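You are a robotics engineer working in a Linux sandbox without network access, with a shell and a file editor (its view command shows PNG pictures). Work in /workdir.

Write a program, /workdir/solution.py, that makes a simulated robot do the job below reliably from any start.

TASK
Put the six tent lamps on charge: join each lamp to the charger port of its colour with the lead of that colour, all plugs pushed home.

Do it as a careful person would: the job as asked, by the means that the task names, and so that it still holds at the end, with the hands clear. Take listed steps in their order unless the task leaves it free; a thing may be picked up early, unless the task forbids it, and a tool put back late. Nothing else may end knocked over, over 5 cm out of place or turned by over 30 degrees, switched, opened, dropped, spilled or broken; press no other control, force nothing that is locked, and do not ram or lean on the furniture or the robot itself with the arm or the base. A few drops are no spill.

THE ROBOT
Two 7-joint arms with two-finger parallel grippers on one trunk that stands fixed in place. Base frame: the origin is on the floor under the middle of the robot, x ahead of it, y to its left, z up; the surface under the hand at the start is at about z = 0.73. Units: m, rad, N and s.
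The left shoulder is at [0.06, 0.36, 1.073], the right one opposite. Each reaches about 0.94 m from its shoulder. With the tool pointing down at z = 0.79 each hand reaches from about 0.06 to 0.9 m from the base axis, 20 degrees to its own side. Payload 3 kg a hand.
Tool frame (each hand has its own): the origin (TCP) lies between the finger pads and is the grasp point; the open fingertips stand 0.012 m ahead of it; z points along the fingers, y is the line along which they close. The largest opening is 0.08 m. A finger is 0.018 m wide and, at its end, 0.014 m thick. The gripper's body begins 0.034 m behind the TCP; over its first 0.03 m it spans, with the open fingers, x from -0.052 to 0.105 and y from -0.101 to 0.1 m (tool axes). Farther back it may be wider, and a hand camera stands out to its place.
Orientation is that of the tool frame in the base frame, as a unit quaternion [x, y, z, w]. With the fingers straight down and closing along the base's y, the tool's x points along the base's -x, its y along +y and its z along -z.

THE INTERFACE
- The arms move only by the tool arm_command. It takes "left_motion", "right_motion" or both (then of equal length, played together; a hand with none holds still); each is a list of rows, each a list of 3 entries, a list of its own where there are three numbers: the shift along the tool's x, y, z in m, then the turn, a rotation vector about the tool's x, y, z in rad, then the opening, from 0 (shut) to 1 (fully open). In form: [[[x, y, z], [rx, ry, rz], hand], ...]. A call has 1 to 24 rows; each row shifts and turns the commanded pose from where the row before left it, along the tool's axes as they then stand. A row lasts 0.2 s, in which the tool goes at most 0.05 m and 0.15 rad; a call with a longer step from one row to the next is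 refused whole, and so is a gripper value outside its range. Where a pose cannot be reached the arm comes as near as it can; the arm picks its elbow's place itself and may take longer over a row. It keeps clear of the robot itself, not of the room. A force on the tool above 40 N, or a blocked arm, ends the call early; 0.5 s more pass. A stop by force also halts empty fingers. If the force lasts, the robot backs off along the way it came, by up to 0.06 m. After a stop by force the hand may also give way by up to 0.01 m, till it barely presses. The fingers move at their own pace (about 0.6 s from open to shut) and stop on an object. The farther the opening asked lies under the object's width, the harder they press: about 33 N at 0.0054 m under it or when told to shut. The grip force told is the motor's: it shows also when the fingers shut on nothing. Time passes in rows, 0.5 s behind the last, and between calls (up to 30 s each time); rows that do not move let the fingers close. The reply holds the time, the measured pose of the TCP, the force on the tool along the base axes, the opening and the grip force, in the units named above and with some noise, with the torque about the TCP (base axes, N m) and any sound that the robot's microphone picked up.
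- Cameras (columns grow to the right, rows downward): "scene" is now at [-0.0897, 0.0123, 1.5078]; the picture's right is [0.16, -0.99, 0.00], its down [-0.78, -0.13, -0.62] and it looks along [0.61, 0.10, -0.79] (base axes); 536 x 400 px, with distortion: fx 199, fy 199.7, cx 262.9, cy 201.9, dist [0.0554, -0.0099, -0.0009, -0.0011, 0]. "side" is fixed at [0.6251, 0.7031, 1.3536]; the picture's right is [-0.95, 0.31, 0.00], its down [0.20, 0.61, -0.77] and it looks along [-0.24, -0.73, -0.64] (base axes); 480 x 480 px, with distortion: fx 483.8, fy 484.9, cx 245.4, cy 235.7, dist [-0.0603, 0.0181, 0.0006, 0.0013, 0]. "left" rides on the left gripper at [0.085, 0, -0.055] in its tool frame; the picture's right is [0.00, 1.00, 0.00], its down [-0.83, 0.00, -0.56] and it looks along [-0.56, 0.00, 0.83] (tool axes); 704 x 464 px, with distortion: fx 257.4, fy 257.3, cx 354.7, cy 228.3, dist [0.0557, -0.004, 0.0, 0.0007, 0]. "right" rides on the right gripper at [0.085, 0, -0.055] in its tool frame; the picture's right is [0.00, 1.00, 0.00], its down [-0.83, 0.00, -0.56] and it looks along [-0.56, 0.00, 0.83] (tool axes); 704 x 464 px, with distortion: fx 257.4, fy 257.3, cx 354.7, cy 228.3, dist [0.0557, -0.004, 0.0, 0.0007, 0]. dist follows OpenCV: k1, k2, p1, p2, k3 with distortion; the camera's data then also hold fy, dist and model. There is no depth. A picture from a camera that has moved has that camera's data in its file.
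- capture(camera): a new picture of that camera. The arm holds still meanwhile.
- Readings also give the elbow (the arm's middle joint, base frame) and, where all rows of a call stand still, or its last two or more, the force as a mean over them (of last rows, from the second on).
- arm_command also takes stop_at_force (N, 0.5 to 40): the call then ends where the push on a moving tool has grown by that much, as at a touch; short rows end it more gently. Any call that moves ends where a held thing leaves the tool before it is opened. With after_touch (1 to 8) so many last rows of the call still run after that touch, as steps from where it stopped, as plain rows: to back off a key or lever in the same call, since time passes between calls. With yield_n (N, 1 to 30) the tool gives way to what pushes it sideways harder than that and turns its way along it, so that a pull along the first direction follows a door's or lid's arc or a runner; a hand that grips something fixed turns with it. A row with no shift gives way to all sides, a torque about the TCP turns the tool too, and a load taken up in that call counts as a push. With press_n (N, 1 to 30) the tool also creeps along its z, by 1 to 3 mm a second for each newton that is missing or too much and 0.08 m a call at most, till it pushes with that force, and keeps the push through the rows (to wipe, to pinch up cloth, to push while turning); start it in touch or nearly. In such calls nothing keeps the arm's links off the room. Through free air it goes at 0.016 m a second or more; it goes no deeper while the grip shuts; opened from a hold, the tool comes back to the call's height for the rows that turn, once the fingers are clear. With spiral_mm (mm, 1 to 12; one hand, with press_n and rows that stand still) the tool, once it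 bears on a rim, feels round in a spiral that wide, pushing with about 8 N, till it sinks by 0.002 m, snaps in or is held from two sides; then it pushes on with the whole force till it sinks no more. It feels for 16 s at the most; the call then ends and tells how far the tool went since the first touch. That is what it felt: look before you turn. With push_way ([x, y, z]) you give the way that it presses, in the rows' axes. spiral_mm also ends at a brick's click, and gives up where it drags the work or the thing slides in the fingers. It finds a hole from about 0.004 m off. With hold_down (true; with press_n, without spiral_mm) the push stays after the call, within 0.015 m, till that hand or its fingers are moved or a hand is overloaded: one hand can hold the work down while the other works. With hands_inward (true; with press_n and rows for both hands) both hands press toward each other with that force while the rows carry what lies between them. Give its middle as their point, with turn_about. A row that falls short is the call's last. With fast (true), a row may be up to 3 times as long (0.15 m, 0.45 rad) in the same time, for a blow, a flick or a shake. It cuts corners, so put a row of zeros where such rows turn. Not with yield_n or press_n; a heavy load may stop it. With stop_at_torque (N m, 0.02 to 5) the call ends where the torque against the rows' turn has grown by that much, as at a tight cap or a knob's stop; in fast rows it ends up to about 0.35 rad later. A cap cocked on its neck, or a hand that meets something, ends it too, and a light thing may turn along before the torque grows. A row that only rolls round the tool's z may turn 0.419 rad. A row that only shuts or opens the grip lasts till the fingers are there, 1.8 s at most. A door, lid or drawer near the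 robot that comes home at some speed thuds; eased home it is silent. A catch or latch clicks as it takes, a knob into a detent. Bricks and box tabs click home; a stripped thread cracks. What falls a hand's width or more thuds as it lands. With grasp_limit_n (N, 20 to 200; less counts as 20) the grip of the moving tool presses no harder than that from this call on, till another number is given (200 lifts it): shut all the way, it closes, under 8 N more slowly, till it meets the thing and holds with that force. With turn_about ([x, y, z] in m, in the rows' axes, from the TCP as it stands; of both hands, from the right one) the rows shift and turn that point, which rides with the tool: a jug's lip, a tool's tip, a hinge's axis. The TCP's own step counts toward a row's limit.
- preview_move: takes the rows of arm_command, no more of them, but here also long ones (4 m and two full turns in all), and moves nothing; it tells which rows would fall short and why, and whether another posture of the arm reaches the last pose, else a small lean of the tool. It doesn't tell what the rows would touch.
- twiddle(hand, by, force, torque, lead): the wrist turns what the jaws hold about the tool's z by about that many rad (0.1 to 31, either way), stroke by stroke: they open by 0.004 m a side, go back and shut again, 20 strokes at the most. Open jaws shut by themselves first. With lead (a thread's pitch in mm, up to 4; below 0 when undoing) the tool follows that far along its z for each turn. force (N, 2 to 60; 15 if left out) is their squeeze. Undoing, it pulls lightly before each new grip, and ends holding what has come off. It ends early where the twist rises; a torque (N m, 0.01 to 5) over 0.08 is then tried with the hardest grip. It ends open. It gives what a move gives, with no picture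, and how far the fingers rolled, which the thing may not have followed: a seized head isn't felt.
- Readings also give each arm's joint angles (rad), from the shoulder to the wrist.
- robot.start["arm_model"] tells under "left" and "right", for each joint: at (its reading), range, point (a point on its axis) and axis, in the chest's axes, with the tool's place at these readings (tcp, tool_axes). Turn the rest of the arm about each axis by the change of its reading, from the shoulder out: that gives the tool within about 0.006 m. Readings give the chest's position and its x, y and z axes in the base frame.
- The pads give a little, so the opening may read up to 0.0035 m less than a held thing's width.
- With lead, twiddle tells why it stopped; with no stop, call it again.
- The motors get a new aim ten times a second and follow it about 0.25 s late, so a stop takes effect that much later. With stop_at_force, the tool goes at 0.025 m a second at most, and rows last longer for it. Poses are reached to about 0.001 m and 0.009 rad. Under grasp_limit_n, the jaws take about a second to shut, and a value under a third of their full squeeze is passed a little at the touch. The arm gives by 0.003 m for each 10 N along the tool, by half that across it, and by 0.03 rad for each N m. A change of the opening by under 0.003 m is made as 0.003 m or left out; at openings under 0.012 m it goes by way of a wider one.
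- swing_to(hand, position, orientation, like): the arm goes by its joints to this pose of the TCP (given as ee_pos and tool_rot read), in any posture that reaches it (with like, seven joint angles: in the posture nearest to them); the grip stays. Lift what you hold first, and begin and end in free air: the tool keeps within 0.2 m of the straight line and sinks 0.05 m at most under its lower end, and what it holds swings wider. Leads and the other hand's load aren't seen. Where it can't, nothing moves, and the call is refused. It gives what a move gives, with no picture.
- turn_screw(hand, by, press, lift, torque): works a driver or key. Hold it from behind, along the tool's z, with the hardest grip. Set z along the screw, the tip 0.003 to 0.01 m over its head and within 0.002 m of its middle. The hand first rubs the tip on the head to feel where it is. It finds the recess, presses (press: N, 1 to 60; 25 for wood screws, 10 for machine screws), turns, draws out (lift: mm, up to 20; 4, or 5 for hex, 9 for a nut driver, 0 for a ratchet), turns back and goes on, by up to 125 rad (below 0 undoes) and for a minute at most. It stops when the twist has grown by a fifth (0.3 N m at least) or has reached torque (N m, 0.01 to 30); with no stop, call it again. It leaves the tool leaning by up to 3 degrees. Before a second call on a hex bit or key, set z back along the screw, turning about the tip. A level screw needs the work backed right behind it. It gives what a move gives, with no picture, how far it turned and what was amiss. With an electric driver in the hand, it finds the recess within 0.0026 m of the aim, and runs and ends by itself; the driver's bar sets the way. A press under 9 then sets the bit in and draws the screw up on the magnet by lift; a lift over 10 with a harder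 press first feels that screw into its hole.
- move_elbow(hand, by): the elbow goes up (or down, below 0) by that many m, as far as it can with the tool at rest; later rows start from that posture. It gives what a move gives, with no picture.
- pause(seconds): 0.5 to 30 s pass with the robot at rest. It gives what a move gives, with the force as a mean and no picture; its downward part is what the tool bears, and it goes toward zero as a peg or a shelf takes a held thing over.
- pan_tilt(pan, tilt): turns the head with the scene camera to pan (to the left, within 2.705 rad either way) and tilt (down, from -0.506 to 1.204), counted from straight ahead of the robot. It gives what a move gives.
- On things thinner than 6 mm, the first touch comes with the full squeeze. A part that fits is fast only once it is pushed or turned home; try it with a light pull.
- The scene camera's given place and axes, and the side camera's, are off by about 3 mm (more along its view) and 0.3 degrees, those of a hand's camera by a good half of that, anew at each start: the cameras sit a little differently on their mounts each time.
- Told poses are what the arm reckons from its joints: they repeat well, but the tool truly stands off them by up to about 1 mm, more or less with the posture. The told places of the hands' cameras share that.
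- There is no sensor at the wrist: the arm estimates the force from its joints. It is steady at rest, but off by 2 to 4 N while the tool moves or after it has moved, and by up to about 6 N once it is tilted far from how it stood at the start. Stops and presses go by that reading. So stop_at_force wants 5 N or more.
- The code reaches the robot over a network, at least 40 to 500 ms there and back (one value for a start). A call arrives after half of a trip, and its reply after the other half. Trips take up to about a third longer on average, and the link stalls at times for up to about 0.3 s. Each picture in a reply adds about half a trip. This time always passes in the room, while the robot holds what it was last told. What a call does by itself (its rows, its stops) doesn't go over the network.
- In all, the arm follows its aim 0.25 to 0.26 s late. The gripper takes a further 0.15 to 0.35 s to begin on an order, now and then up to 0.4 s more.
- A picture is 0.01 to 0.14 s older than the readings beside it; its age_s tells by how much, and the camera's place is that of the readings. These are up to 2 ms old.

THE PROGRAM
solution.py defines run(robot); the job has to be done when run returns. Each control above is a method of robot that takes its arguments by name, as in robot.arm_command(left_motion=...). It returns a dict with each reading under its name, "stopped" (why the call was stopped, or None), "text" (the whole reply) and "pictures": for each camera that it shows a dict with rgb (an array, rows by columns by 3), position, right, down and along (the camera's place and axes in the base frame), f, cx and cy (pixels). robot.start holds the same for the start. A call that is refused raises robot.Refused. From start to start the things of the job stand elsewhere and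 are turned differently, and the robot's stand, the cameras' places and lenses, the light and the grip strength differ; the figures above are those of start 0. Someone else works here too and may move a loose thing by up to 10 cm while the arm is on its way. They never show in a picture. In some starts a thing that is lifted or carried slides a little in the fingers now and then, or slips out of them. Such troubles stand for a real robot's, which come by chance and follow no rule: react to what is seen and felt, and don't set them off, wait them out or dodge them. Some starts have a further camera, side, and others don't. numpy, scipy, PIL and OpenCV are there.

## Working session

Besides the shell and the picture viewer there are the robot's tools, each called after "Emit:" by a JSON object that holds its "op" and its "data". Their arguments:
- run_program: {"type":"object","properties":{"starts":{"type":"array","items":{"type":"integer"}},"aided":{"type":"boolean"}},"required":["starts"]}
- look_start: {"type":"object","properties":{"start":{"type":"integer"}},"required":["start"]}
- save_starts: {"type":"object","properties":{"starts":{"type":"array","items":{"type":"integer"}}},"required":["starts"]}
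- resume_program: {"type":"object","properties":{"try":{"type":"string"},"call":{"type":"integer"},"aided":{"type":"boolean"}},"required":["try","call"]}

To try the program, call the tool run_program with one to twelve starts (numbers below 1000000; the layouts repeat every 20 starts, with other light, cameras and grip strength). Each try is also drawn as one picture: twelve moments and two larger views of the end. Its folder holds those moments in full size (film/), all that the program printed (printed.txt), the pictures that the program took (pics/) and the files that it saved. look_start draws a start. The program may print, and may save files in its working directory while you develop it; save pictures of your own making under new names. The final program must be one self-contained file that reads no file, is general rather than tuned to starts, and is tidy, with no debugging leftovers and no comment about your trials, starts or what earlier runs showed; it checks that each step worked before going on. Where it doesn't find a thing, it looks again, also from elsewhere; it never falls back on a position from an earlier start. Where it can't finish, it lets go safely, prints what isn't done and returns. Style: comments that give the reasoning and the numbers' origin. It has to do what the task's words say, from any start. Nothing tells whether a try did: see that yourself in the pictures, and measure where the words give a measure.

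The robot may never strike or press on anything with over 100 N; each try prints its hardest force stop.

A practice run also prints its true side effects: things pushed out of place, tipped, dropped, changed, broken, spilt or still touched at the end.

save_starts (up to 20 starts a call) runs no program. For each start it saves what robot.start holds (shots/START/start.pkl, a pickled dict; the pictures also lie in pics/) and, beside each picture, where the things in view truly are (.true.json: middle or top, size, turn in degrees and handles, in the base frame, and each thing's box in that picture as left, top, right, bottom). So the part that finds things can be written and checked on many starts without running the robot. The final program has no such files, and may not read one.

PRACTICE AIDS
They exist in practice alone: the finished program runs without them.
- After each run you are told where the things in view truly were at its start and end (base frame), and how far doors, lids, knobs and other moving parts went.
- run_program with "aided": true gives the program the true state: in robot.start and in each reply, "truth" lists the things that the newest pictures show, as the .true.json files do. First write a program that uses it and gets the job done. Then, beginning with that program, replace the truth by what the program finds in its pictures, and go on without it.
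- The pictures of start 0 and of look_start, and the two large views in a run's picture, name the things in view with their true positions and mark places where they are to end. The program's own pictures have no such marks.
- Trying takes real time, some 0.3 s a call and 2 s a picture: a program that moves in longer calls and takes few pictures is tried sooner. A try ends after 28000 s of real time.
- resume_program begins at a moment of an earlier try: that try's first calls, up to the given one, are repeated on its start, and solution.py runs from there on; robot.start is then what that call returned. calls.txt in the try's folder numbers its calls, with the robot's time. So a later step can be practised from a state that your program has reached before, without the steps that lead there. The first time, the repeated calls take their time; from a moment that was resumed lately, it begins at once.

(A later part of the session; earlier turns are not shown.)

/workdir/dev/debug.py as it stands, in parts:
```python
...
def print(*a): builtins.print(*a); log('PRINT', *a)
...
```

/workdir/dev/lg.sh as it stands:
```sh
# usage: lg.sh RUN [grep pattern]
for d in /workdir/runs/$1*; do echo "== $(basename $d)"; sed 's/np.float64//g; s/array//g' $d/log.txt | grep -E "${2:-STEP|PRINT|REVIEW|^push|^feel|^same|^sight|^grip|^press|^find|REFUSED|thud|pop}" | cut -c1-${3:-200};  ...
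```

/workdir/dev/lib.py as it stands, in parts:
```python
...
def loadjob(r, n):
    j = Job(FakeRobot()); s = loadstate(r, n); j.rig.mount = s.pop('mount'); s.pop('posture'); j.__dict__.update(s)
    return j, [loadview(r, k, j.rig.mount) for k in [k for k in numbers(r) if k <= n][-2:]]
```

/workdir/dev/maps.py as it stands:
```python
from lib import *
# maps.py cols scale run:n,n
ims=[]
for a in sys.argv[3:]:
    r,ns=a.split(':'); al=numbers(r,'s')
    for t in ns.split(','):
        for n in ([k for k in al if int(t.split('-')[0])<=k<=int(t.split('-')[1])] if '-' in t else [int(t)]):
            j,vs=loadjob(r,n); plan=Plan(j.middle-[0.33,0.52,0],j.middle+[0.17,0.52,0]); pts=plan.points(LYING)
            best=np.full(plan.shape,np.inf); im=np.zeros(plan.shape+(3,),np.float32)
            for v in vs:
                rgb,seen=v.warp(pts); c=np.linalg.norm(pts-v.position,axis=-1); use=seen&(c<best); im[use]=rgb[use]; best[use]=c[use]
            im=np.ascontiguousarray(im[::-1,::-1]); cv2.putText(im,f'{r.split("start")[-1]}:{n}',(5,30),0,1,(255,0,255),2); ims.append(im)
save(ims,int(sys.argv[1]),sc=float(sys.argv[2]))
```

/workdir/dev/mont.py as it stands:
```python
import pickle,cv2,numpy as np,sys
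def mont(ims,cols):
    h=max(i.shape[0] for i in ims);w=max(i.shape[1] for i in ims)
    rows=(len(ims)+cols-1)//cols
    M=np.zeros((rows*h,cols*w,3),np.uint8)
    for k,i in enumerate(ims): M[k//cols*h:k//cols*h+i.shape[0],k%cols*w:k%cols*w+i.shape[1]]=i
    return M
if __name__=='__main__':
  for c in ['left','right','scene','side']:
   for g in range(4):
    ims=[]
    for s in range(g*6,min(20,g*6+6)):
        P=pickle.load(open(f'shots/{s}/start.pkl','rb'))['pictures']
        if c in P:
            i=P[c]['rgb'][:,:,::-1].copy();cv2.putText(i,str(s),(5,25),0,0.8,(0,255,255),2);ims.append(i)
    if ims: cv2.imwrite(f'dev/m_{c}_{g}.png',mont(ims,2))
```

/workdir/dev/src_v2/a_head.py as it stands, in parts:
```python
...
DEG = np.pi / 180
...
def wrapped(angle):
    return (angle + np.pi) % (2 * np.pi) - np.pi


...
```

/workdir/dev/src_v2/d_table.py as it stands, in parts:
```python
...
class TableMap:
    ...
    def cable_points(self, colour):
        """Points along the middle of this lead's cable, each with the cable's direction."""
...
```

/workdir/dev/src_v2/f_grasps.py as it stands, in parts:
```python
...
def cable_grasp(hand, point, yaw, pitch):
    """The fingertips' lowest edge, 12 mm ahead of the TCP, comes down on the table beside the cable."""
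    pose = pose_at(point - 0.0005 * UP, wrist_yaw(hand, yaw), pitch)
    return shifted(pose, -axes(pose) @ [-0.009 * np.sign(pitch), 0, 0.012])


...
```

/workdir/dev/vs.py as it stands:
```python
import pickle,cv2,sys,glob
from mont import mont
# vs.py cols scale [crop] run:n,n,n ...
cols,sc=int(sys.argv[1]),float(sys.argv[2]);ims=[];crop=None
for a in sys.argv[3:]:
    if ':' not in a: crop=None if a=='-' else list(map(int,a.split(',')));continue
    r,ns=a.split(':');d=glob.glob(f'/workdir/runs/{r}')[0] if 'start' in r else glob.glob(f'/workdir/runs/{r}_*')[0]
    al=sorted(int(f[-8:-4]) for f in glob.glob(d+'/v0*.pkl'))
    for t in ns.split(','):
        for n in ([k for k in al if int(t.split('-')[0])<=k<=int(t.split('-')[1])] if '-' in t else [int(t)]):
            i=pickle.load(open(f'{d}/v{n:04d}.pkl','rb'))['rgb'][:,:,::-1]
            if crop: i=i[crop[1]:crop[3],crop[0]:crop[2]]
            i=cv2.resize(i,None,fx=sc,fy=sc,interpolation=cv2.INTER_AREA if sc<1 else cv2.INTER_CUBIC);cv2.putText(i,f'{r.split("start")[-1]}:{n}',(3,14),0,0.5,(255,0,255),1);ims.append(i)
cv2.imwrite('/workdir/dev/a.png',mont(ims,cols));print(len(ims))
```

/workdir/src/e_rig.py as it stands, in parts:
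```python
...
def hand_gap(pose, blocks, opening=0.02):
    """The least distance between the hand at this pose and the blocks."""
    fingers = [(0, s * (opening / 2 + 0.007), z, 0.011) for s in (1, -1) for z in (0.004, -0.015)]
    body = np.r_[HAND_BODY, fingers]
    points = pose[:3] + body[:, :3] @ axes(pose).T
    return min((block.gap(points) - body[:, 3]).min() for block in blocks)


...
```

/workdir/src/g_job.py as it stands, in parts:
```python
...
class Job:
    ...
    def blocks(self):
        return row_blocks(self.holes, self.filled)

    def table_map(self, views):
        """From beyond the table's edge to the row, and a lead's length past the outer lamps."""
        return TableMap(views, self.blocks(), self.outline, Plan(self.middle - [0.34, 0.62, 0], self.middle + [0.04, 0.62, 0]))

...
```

```bash
cd /workdir; bash dev/lg.sh 021 "STEP|PRINT|REVIEW|^push False|^sight.*False|^grip|^press|REFUSED|thud|peck \[ ?[^0 ]" 110 | grep -v "connect.*lamp"
```

```text
== 021_start24
STEP connect left ('port', 'orange') cost 0.73 at [0.462 0.038] buried 0 lean 45 call 12
STEP connect left ('port', 'green') cost 0.6 at [0.383 0.077] buried 0 lean 45 call 72
STEP move_lead left ('port', 'blue') cost 1.97 at [0.505 0.39 ] buried 0 lean 0 call 131
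STEP connect left ('port', 'blue') cost 0.57 at [0.43 0.01] buried 0 lean 45 call 147
STEP move_lead right ('port', 'red') cost 2.64 at [ 0.552 -0.17 ] buried 0 lean 0 call 208
STEP connect left ('port', 'red') cost 0.25 at [0.369 0.054] buried 0 lean 45 call 224
STEP connect left ('port', 'yellow') cost 2.85 at [0.388 0.263] buried 1 lean 45 call 283
STEP move_lead right ('port', 'white') cost 2.56 at [0.389 0.094] buried 0 lean 0 call 341
STEP connect right ('port', 'white') cost 0.69 at [ 0.413 -0.185] buried 0 lean 45 call 357
push False depth 7.4
grip_standing ('port', 'white')
STEP none 12
PRINT All six lamps are on charge.
== 021_start25
STEP connect right ('port', 'orange') cost 0.85 at [ 0.433 -0.075] buried 0 lean 45 call 12
STEP connect right ('port', 'green') cost 0.83 at [ 0.413 -0.144] buried 0 lean 45 call 70
STEP move_lead right ('port', 'red') cost 1.98 at [ 0.541 -0.341] buried 0 lean 0 call 132
STEP connect right ('port', 'red') cost 0.41 at [ 0.416 -0.078] buried 0 lean 45 call 148
STEP connect left ('port', 'yellow') cost 2.59 at [0.415 0.015] buried 1 lean 45 call 205
PRINT yellow lead: something is under the fingers
STEP lay_again left ('port', 'yellow') cost 4.5 at [ 0.626 -0.064] buried 0 lean 0 call 249
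grip_standing ('port', 'yellow')
STEP connect right ('port', 'white') cost 0.65 at [0.413 0.064] buried 0 lean 45 call 305
STEP move_lead left ('port', 'blue') cost 1.97 at [0.528 0.249] buried 0 lean 0 call 365
STEP connect right ('port', 'blue') cost 0.6 at [0.392 0.115] buried 0 lean 45 call 381
STEP none 12
PRINT All six lamps are on charge.
== 021_start26
STEP connect right ('port', 'white') cost 2.3 at [0.593 0.014] buried 0 lean 45 call 12
STEP connect left ('port', 'yellow') cost 1.33 at [0.52  0.005] buried 0 lean 45 call 71
STEP move_lead left ('port', 'blue') cost 2.55 at [0.599 0.321] buried 0 lean 0 call 130
STEP connect left ('port', 'blue') cost 1.19 at [0.523 0.166] buried 0 lean 45 call 146
STEP connect right ('port', 'green') cost 3.1 at [ 0.504 -0.158] buried 1 lean 45 call 206
STEP connect right ('port', 'orange') cost 2.6 at [ 0.516 -0.159] buried 1 lean 35 call 264
STEP move_lead right ('port', 'red') cost 2.06 at [ 0.595 -0.235] buried 0 lean 0 call 322
PRINT red lead: the jaws closed on the wrong width
STEP move_lead right ('port', 'red') cost 2.24 at [ 0.612 -0.232] buried 0 lean 0 call 337
STEP connect left ('port', 'red') cost 0.76 at [ 0.479 -0.132] buried 0 lean 45 call 353
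STEP none 12
PRINT All six lamps are on charge.
== 021_start27
STEP connect left ('port', 'yellow') cost 1.62 at [0.476 0.067] buried 0 lean 45 call 12
STEP connect left ('port', 'white') cost 1.25 at [0.56  0.056] buried 0 lean 45 call 71
STEP connect right ('port', 'orange') cost 1.2 at [ 0.571 -0.013] buried 0 lean 45 call 131
STEP connect right ('port', 'green') cost 1.21 at [ 0.483 -0.083] buried 0 lean 45 call 189
STEP move_lead left ('port', 'blue') cost 3.28 at [0.661 0.364] buried 0 lean 0 call 249
STEP connect left ('port', 'blue') cost 1.23 at [0.469 0.174] buried 0 lean 45 call 265
push False depth 3.8
grip_standing ('port', 'blue')
STEP none 10
STEP none 10
STEP none 10
PRINT Not done: no plug in the red port.
PRINT Not done: no plug in the red lamp.
== 021_start28
STEP connect right ('port', 'orange') cost 1.92 at [ 0.594 -0.048] buried 0 lean 45 call 12
STEP connect right ('port', 'green') cost 1.74 at [ 0.593 -0.126] buried 0 lean 45 call 71
STEP connect left ('port', 'yellow') cost 2.5 at [0.53  0.052] buried 0 lean 45 call 130
STEP connect left ('port', 'white') cost 1.97 at [0.606 0.107] buried 0 lean 45 call 192
STEP move_lead right ('port', 'red') cost 2.59 at [ 0.694 -0.288] buried 0 lean 0 call 254
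STEP connect right ('port', 'red') cost 1.63 at [ 0.55  -0.051] buried 0 lean 45 call 270
STEP move_lead left ('port', 'blue') cost 2.94 at [0.664 0.283] buried 0 lean 0 call 329
   #340 t=670/1665 l [0.5604 0.3006 1.0099 | -3 -0 0] e[-0.4  0.8 -0.1] F[-0.5, 1.5, 0.0] w0.0264 q[ 0.1 -0.1 
PRINT aborted
== 021_start29
STEP connect left ('port', 'green') cost 1.23 at [ 0.439 -0.099] buried 0 lean 35 call 12
feel_for_hole ('port', 'green') face 1.9 peck [3. 0.] sank 2.7
push False depth 4.4
grip_standing ('port', 'green')
STEP move_lead right ('port', 'red') cost 1.88 at [ 0.558 -0.234] buried 0 lean 0 call 80
STEP connect left ('port', 'yellow') cost 2.0 at [0.448 0.127] buried 0 lean 45 call 96
STEP connect left ('port', 'white') cost 0.87 at [0.464 0.049] buried 0 lean 45 call 158
STEP connect left ('port', 'red') cost 0.77 at [ 0.445 -0.052] buried 0 lean 45 call 216
STEP move_lead right ('port', 'orange') cost 2.0 at [ 0.588 -0.234] buried 0 lean 0 call 275
STEP move_lead right ('port', 'orange') cost 2.41 at [ 0.442 -0.358] buried 0 lean 0 call 291
STEP connect right ('port', 'orange') cost 1.4 at [ 0.418 -0.321] buried 0 lean 45 call 307
PRINT orange lead: the plug is not where it was
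STEP connect right ('port', 'orange') cost 1.4 at [ 0.433 -0.277] buried 0 lean 45 call 318
STEP move_lead left ('port', 'blue') cost 2.48 at [0.59  0.322] buried 0 lean 0 call 376
STEP connect right ('port', 'blue') cost 1.53 at [0.477 0.168] buried 0 lean 45 call 392
feel_for_hole ('lamp', 'blue') face 1.8 peck [3. 0.] sank 2.8
STEP none 12
PRINT All six lamps are on charge.
== 021_start30
STEP connect left ('port', 'green') cost 0.86 at [ 0.333 -0.029] buried 0 lean 45 call 12
STEP connect right ('port', 'orange') cost 0.9 at [0.414 0.033] buried 0 lean 45 call 69
STEP move_lead left ('port', 'blue') cost 2.09 at [0.492 0.344] buried 0 lean 0 call 128
STEP connect left ('port', 'blue') cost 0.44 at [ 0.341 -0.051] buried 0 lean 45 call 144
STEP move_lead right ('port', 'red') cost 2.12 at [ 0.492 -0.241] buried 0 lean 0 call 206
STEP connect right ('port', 'red') cost 0.55 at [0.329 0.057] buried 0 lean 45 call 222
STEP connect left ('port', 'white') cost 3.02 at [0.435 0.118] buried 1 lean 45 call 280
PRINT white lead: something is under the fingers
STEP lay_again left ('port', 'white') cost 4.5 at [0.572 0.004] buried 0 lean 0 call 325
grip_standing ('port', 'white')
STEP move_lead left ('port', 'yellow') cost 2.52 at [0.383 0.285] buried 0 lean 0 call 385
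PRINT yellow lead: the jaws closed on the wrong width
STEP move_lead left ('port', 'yellow') cost 2.54 at [0.387 0.252] buried 0 lean 0 call 400
STEP move_lead right ('port', 'yellow') cost 3.56 at [0.346 0.276] buried 0 lean 0 call 416
STEP connect left ('port', 'yellow') cost 0.78 at [ 0.404 -0.098] buried 0 lean 45 call 432
PRINT yellow lead: the jaws closed on the wrong width
PRINT yellow lead: the jaws closed on the wrong width
STEP lay_again left ('port', 'yellow') cost 4.5 at [0.574 0.04 ] buried 0 lean 0 call 496
grip_standing ('port', 'yellow')
STEP none 12
PRINT All six lamps are on charge.
== 021_start31
STEP connect left ('port', 'white') cost 0.76 at [ 0.525 -0.013] buried 0 lean 45 call 12
push False depth 6.7
grip_standing ('port', 'white')
STEP connect right ('port', 'orange') cost 0.6 at [ 0.509 -0.089] buried 0 lean 45 call 84
feel_for_hole ('lamp', 'orange') face -0.2 peck [3. 0.] sank 2.6
STEP connect right ('port', 'green') cost 0.68 at [ 0.446 -0.172] buried 0 lean 45 call 143
STEP connect left ('port', 'yellow') cost 1.24 at [0.463 0.119] buried 0 lean 45 call 202
STEP move_lead right ('port', 'red') cost 2.2 at [ 0.597 -0.384] buried 0 lean 0 call 260
STEP connect right ('port', 'red') cost 0.6 at [ 0.426 -0.139] buried 0 lean 45 call 276
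push False depth 3.8
grip_standing ('port', 'red')
push False depth 9.1
grip_standing ('port', 'red')
STEP move_lead left ('port', 'blue') cost 2.53 at [0.595 0.21 ] buried 0 lean 0 call 352
STEP connect right ('port', 'blue') cost 0.91 at [0.464 0.097] buried 0 lean 45 call 368
STEP none 12
PRINT All six lamps are on charge.
```

```bash
cd /workdir; sed 's/np.float64//g; s/array//g' runs/021_start28/log.txt | awk '/call 329$/,/PRINT/' | cut -c1-190; sed 's/np.float64//g; s/array//g' runs/021_start27/log.txt | tail -22 | cut -c1-150; cd dev; ls ../runs/021_start27/s*.pkl | tail -4; python3 maps.py 2 0.8 021_start28:329 021_start27:329-340; cp a.png b.png; python3 vs.py 3 0.8 021_start28:331,344,345
```

```text
STEP move_lead left ('port', 'blue') cost 2.94 at [0.664 0.283] buried 0 lean 0 call 329
   #330 t=648/1616 r [0.4010 -0.5499 1.0996 | 0 20 0] e[ 1.   0.1 -0.4] F[0.3, 0.2, -0.3] w0.0194 q[-0.2 -0.3 -0.2  2.3 -0.2  1.5 -0.3]  
   #330 t=648/1616 l [0.6699 0.2829 0.8133 | -3 -12 -0] e[-0.1  0.7  0.2] F[-0.1, 1.0, 1.7] w0.0264 q[ 0.1  0.5 -0.   2.1 -0.   0.3  0.1]  
   look left 331
   #332 t=650/1620 l [0.6671 0.2838 0.7577 | -3 -12 -0] e[-0.5  0.3  0.5] F[-0.5, -0.8, 1.8] w0.0264 q[ 0.1  0.7 -0.   2.1 -0.   0.2  0.1]  
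   #333 t=652/1623 l [0.6695 0.2839 0.7434 | -3 -12 -0] e[-0.2  0.5  0.3] F[-2.4, 1.1, 3.2] w0.0264 q[ 0.1  0.7 -0.   2.1 -0.   0.2  0.1] {'stop_at_force': 8} 
   #334 t=654/1626 l [0.6694 0.2838 0.7435 | -3 -12 -0] e[-0.3  0.4  0.4] F[-1.0, 0.9, 0.5] w0.0025 q[ 0.1  0.7 -0.   2.1 -0.   0.2  0.1]  
   #335 t=655/1629 l [0.6691 0.2841 0.8629 | -3 -12 -0] e[-0.6  0.7 -0.2] F[0.1, 1.5, 0.6] w0.0024 q[ 0.1  0.4 -0.   2.1 -0.   0.4  0.1]  
   #336 t=660/1641 l [0.5604 0.1486 1.0368 | -3 -0 -0] e[-0.4  0.7 -0.2] F[-1.1, 1.1, 0.6] w0.0024 q[ 0.3  0.   0.1  2.1 -0.   1.   0.4]  
   #337 t=663/1649 l [0.5604 0.1485 0.9770 | -3 -0 -0] e[-0.4  0.6  0. ] F[-1.8, 0.0, 1.0] w0.0024 q[ 0.3  0.1  0.1  2.2 -0.   0.8  0.4]  
   #338 t=666/1656 l [0.5597 0.3001 0.7598 | -3 -0 -0] e[-1.1  0.3 -0.2] F[-0.9, 0.5, 1.2] w0.0024 q[ 0.1  0.5  0.   2.3 -0.   0.3  0.1]  
   #339 t=667/1661 l [0.5596 0.3002 0.7599 | -3 -0 -0] e[-1.2  0.4 -0.1] F[-0.8, 0.8, 1.1] w0.0264 q[ 0.1  0.5  0.   2.3 -0.   0.3  0.1]  
   #340 t=670/1665 l [0.5604 0.3006 1.0099 | -3 -0 0] e[-0.4  0.8 -0.1] F[-0.5, 1.5, 0.0] w0.0264 q[ 0.1 -0.1  0.   2.3  0.   0.9  0.1]  ['heard: thud, thud, thud']
   #341 t=672 swing_to left el[0.25 0.32 1.33] q[0.2 0.4 0.1 1.6 0.  1.4 0.2] 
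   #342 t=675 swing_to right el[ 0.26 -0.32  1.33] q[0.1 0.4 0.1 1.6 0.  1.4 0.2] 
   #343 t=676/1672 l [0.6755 0.2202 0.9810 | -0 32 -0] e[-0.4  0.4  2.7] F[-1.4, 0.5, 1.4] w0.0204 q[0.1 0.7 0.1 1.2 0.1 1.8 0.2]  
   #343 t=676/1672 r [0.6748 -0.2214 0.9803 | 0 32 -0] e[-1.1 -1.3  2. ] F[1.0, 0.0, -1.6] w0.0194 q[0.1 0.7 0.1 1.2 0.1 1.8 0.2]  
   look left 344
   look right 345
PRINT aborted
   #326 t=562/1659 r [0.6702 -0.1682 1.0088 | 0 -46 0] e[ 0.3 -0.3 -1.2] F[-2.0, -1.1, -2.0] w0.0224 q[-1.   0.8  1.4  2.2 -1.9  0.8  1.5]  
   #327 t=566 swing_to right el[ 0.21 -0.32  1.36] q[0.2 0.2 0.  1.8 0.1 1.3 0.2] 
   #328 t=568 swing_to left el[0.22 0.33 1.36] q[0.1 0.2 0.1 1.8 0.  1.3 0.2] 
   #329 t=569/1669 l [0.6731 0.2085 0.9810 | -0 32 0] e[-0.5 -1.2  2.7] F[-2.6, -1.3, 0.7] w0.0194 q[0.1 0.7 0.1 1.2 0.  1.8 0.2]  
   #329 t=569/1669 r [0.6736 -0.2091 0.9805 | -0 32 0] e[-0.   0.3  2.2] F[0.1, -2.3, 1.0] w0.0194 q[0.2 0.7 0.  1.2 0.1 1.8 0.2]  
   look left 330
   look right 331
STEP none 10
   #332 t=573/1679 l [0.6226 0.1026 0.9778 | 1 32 -0] e[ 0.1  2.5 -0.5] F[-0.1, 7.3, 0.9] w0.0194 q[0.2 0.7 0.2 1.3 0.1 1.7 0.4]  
   #332 t=573/1679 r [0.6227 -0.1026 0.9773 | -1 32 1] e[ 0.2 -2.7 -1. ] F[-1.2, -8.8, -0.2] w0.0194 q[0.3 0.7 0.1 1.3 0.2 1.7 0.4]  
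   look left 333
   look right 334
STEP none 10
   #335 t=578/1689 l [0.6721 0.3601 0.9787 | 0 32 -0] e[-0.4 -0.   0.4] F[-1.7, -1.2, 0.2] w0.0194 q[-0.   0.7  0.   1.3 -0.   1.7  0. ]  
   #335 t=578/1689 r [0.6727 -0.3589 0.9781 | -0 32 0] e[ 0.2  1.  -0.2] F[-1.4, -0.6, -1.5] w0.0194 q[ 0.   0.7 -0.1  1.3  0.   1.7 -0. ]  
   look left 336
   look right 337
STEP none 10
   #338 t=584/1699 l [0.4018 0.5491 1.1003 | 0 20 -0] e[ 1.8 -0.9  0.3] F[-1.1, -0.3, 0.8] w0.0194 q[-0.3 -0.3 -0.2  2.3 -0.2  1.5 -0.4]  
   #338 t=584/1699 r [0.4016 -0.5501 1.1002 | 0 20 0] e[ 1.6 -0.1  0.2] F[0.1, -2.3, -0.5] w0.0194 q[-0.2 -0.3 -0.2  2.3 -0.2  1.5 -0.3]  
PRINT Not done: no plug in the red port.
PRINT Not done: no plug in the red lamp.
../runs/021_start27/s0304.pkl
../runs/021_start27/s0331.pkl
../runs/021_start27/s0334.pkl
../runs/021_start27/s0337.pkl
3
```

View /workdir/dev/b.png

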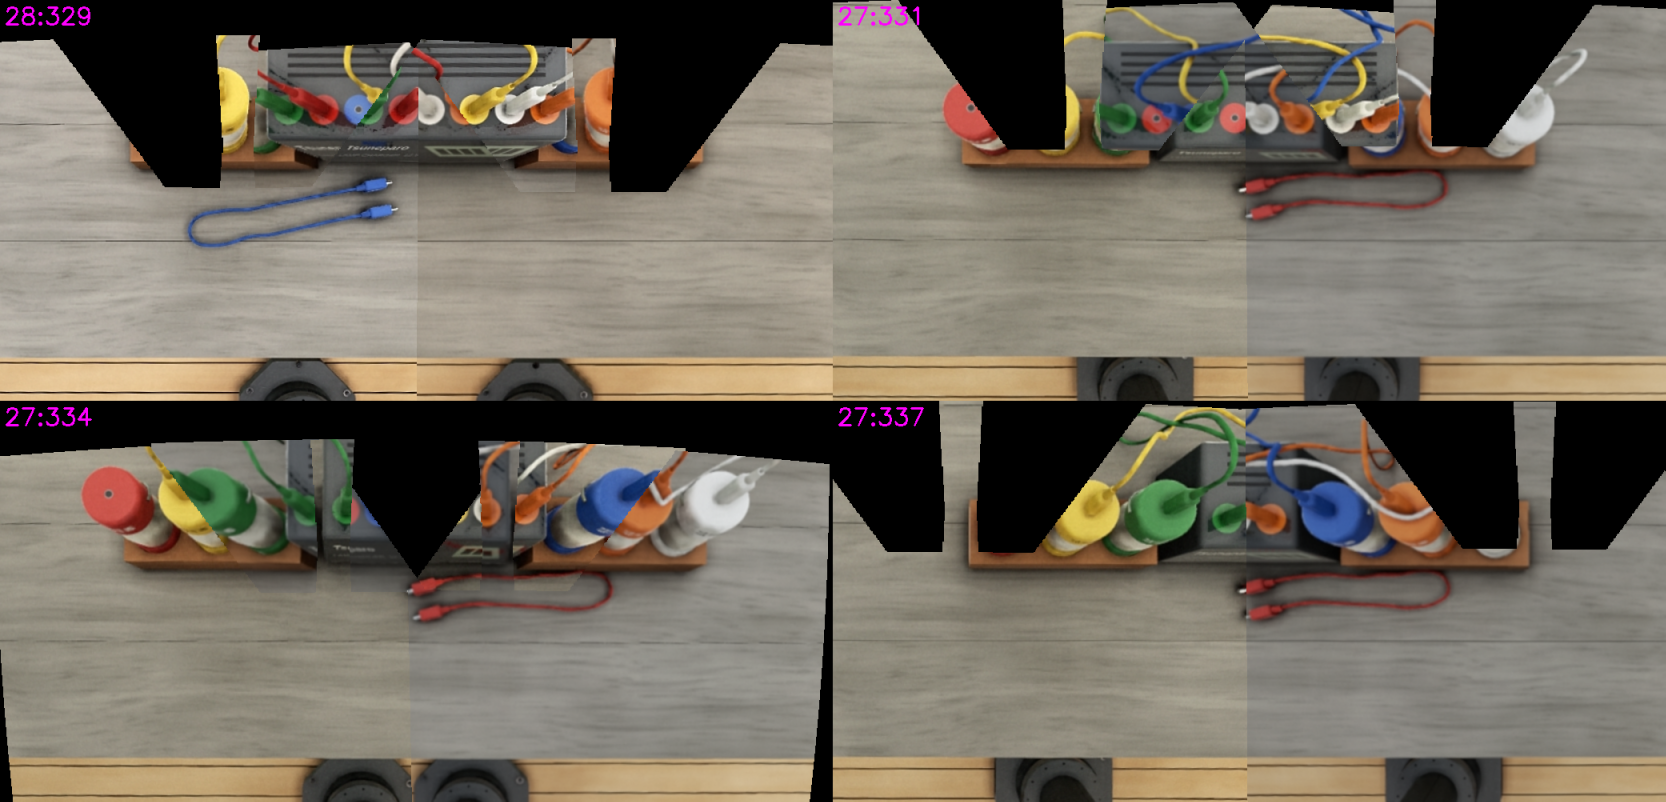

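View /workdir/runs/021_start28/film.png

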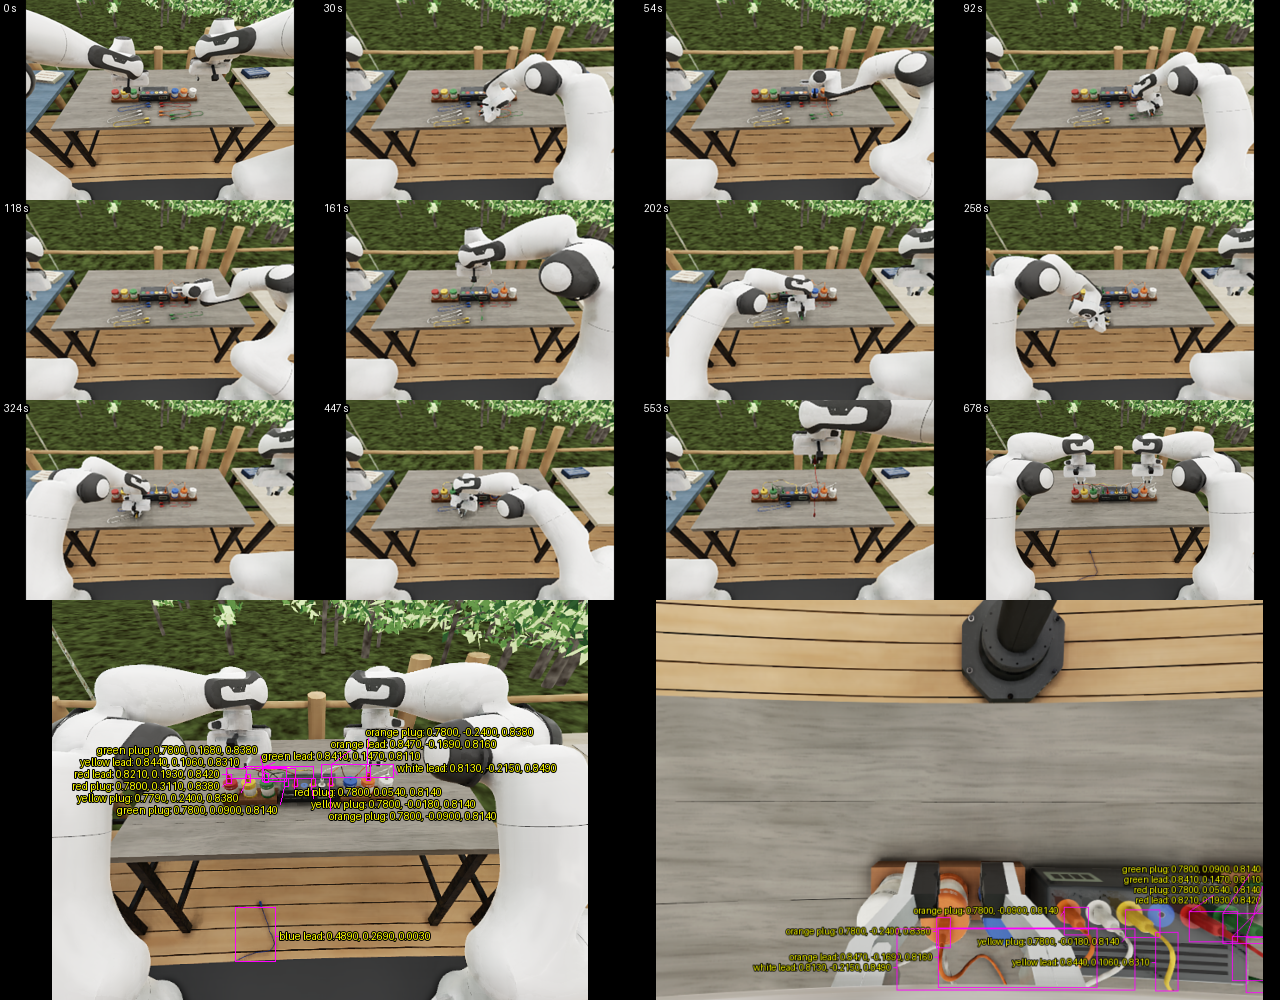

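```bash
cd /workdir; for r in "26 322" "30 385" "29 307"; do set -- $r; sed 's/np.float64//g; s/array//g' runs/021_start$1/log.txt | awk "/call $2\$/,/PRINT/" | cut -c1-130 | grep -v " r \[0.40\| l \[0.40\| r \[0.39\| l \[0.39"; done; sed 's/np.float64//g; s/array//g' runs/021_start30/log.txt | awk "/call 432\$/,/call 496/" | grep -B9 PRINT | cut -c1-130 | grep -v " r \[0.40\| l \[0.40\| r \[0.39\| l \[0.39"; cd dev; cat > t23.py <<'E'
from lib import *
j,v=loadjob('021_start27',331); t=j.table_map(v); b=j.blocks()
pts=t.cable_points('red')
for askew in (0,25,40,50,60):
  for pitch in (-21,):
    best=sorted(((hand_gap(cable_grasp('right',p,y+s*askew*DEG+turn,pitch*DEG),b,0.03),p[0],p[1],wrapped(y+s*askew*DEG+turn)/DEG) for p,y in pts for s in (1,-1) for turn in (0,np.pi)),reverse=True)[:3]
    print(askew,pitch,np.round(best,3).tolist())
E
python3 t23.py
```

```text
STEP move_lead right ('port', 'red') cost 2.06 at [ 0.595 -0.235] buried 0 lean 0 call 322
   #323 t=619/1573 r [0.6017 -0.2355 0.8126 | -4 -12 0] e[-0.  -0.  -0.5] F[1.5, -1.5, 0.0] w0.0264 q[ 0.2  0.4 -0.   2.3 -0.2  0.
   look right 324
   #325 t=621/1577 r [0.6002 -0.2352 0.7577 | -4 -12 0] e[0.3 0.2 0.5] F[-0.2, 1.0, -0.9] w0.0264 q[ 0.3  0.6 -0.1  2.3 -0.2  0.1 
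   #326 t=623/1580 r [0.6019 -0.2351 0.7434 | -4 -12 0] e[-0.1  0.4  0.3] F[0.5, -0.1, 2.0] w0.0264 q[ 0.3  0.6 -0.1  2.2 -0.2  0.
   #327 t=624/1582 r [0.6016 -0.2351 0.7435 | -4 -12 -0] e[-0.4  0.4  0.4] F[-1.2, -0.8, -0.8] w0.0161 q[ 0.3  0.6 -0.1  2.2 -0.2 
PRINT red lead: the jaws closed on the wrong width
STEP move_lead left ('port', 'yellow') cost 2.52 at [0.383 0.285] buried 0 lean 0 call 385
   #386 t=702/1926 l [0.3826 0.2891 0.8144 | 99 -21 -0] e[ 0.1 -0.   0.5] F[-0.5, 0.4, -1.3] w0.0263 q[-1.4 -0.4  1.9  2.8  0.2  0
   look left 387
   #388 t=704/1931 l [0.3817 0.2824 0.7579 | 99 -21 -0] e[ 0.4 -0.4  0.4] F[-0.4, -0.9, 0.3] w0.0263 q[-1.7 -0.6  2.3  2.7  0.5  0
   #389 t=706/1933 l [0.3803 0.2866 0.7446 | 99 -21 0] e[-0.5  0.1  0.7] F[0.6, 1.7, 4.7] w0.0263 q[-1.7 -0.6  2.3  2.7  0.7  0.3 
   #390 t=707/1935 l [0.3801 0.2871 0.7449 | 99 -21 0] e[-0.7  0.6  1. ] F[-0.2, -0.6, -1.7] w0.0163 q[-1.7 -0.6  2.3  2.7  0.7  0
PRINT yellow lead: the jaws closed on the wrong width
STEP connect right ('port', 'orange') cost 1.4 at [ 0.418 -0.321] buried 0 lean 45 call 307
   #308 t=513/1458 r [0.4226 -0.2805 0.8019 | 82 45 -0] e[-1.  -0.  -0.4] F[-0.4, -1.6, -1.2] w0.0196 q[ 0.3  0.3  0.1  2.5 -0.8  
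   look right 309
same_plug NONE
PRINT orange lead: the plug is not where it was
   #465 t=859/2242 l [0.4142 0.1998 0.8082 | 23 35 0] e[-0.5 -0.4  0.1] F[-0.3, 1.9, -0.5] w0.0192 q[ 0.3  0.3 -0.   2.4  0.5  1. 
   look left 466
same_plug [1.7 0.5] 2 q0.72
   #468 t=862/2249 l [0.3889 0.1892 0.7458 | 25 35 0] e[ 0.1 -0.1 -0.2] F[-0.9, 1.5, 1.3] w0.0192 q[0.3 0.5 0.  2.4 0.6 0.8 0.3] {
   look left 469
same_plug [-0.  -1.7] 2 q0.92
   #470 t=864/2252 l [0.3889 0.1892 0.7459 | 25 35 0] e[ 0.1 -0.1 -0.1] F[-0.9, 1.5, 1.2] w0.017 q[0.3 0.5 0.  2.4 0.6 0.8 0.3]  
PRINT yellow lead: the jaws closed on the wrong width
--
   #481 t=880/2276 l [0.4142 0.1998 0.8082 | 23 35 -0] e[ 0.1 -0.2  0.1] F[-1.2, 2.0, 0.3] w0.02 q[ 0.3  0.3 -0.   2.4  0.5  1.   
   look left 482
same_plug [2.5 0.5] 3 q0.70
   #484 t=883/2285 l [0.3893 0.1886 0.7463 | 26 35 -0] e[ 0.1 -0.3  0.3] F[-0.4, 0.5, 0.4] w0.02 q[0.3 0.5 0.  2.4 0.6 0.8 0.2] {'
   look left 485
same_plug [-0.2 -2.1] 2 q0.92
   #486 t=885/2290 l [0.3890 0.1886 0.7461 | 26 35 -0] e[-0.2 -0.3  0.1] F[-0.4, 0.5, 0.4] w0.017 q[0.3 0.5 0.  2.4 0.6 0.8 0.2]  
PRINT yellow lead: the jaws closed on the wrong width
0 -21 [[-0.001, 0.661, -0.245, -14.664], [-0.001, 0.661, -0.245, -14.664], [-0.002, 0.665, -0.245, 0.843]]
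25 -21 [[0.004, 0.658, -0.243, -4.788], [0.001, 0.654, -0.241, -19.172], [-0.0, 0.661, -0.245, 10.336]]
40 -21 [[0.009, 0.651, -0.237, -14.317], [0.008, 0.654, -0.241, -4.172], [0.005, 0.649, -0.233, -20.064]]
50 -21 [[0.013, 0.646, -0.228, -16.725], [0.012, 0.649, -0.233, -10.064], [0.011, 0.651, -0.237, -4.317]]
60 -21 [[0.017, 0.643, -0.05, -17.57], [0.016, 0.644, -0.222, -15.827], [0.015, 0.646, -0.228, -6.725]]
```

```bash
cd /workdir/dev; python3 vs.py 3 0.8 021_start26:324,339 021_start30:387,466,469 021_start29:309; cp a.png b.png; python3 maps.py 2 0.7 021_start26:322,337 021_start29:275,291,307,318 021_start30:385,400,416,463; grep -A3 "^ *327\|^327" ../runs/021_start26/calls.txt | cut -c1-300 | head
```

```text
6
327 624.0 s arm_command
328 625.4 s arm_command
329 627.5 s arm_command
330 629.4 s swing_toTraceback (most recent call last):
  File "/workdir/dev/maps.py", line 8, in <module>
    j,vs=loadjob(r,n); plan=Plan(j.middle-[0.33,0.52,0],j.middle+[0.17,0.52,0]); pts=plan.points(LYING)
         ~~~~~~~^^^^^
  File "/workdir/dev/lib.py", line 32, in loadjob
    j = Job(FakeRobot()); s = loadstate(r, n); j.rig.mount = s.pop('mount'); s.pop('posture'); j.__dict__.update(s)
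                              ~~~~~~~~~^^^^^^
  File "/workdir/dev/lib.py", line 28, in loadstate
    def loadstate(r, n): return pickle.load(open(f'{rundir(r)}/s{n:04d}.pkl', 'rb'))
                                            ~~~~^^^^^^^^^^^^^^^^^^^^^^^^^^^^^^^^^^^
FileNotFoundError: [Errno 2] No such file or directory: '/workdir/runs/021_start30/s0463.pkl'
```

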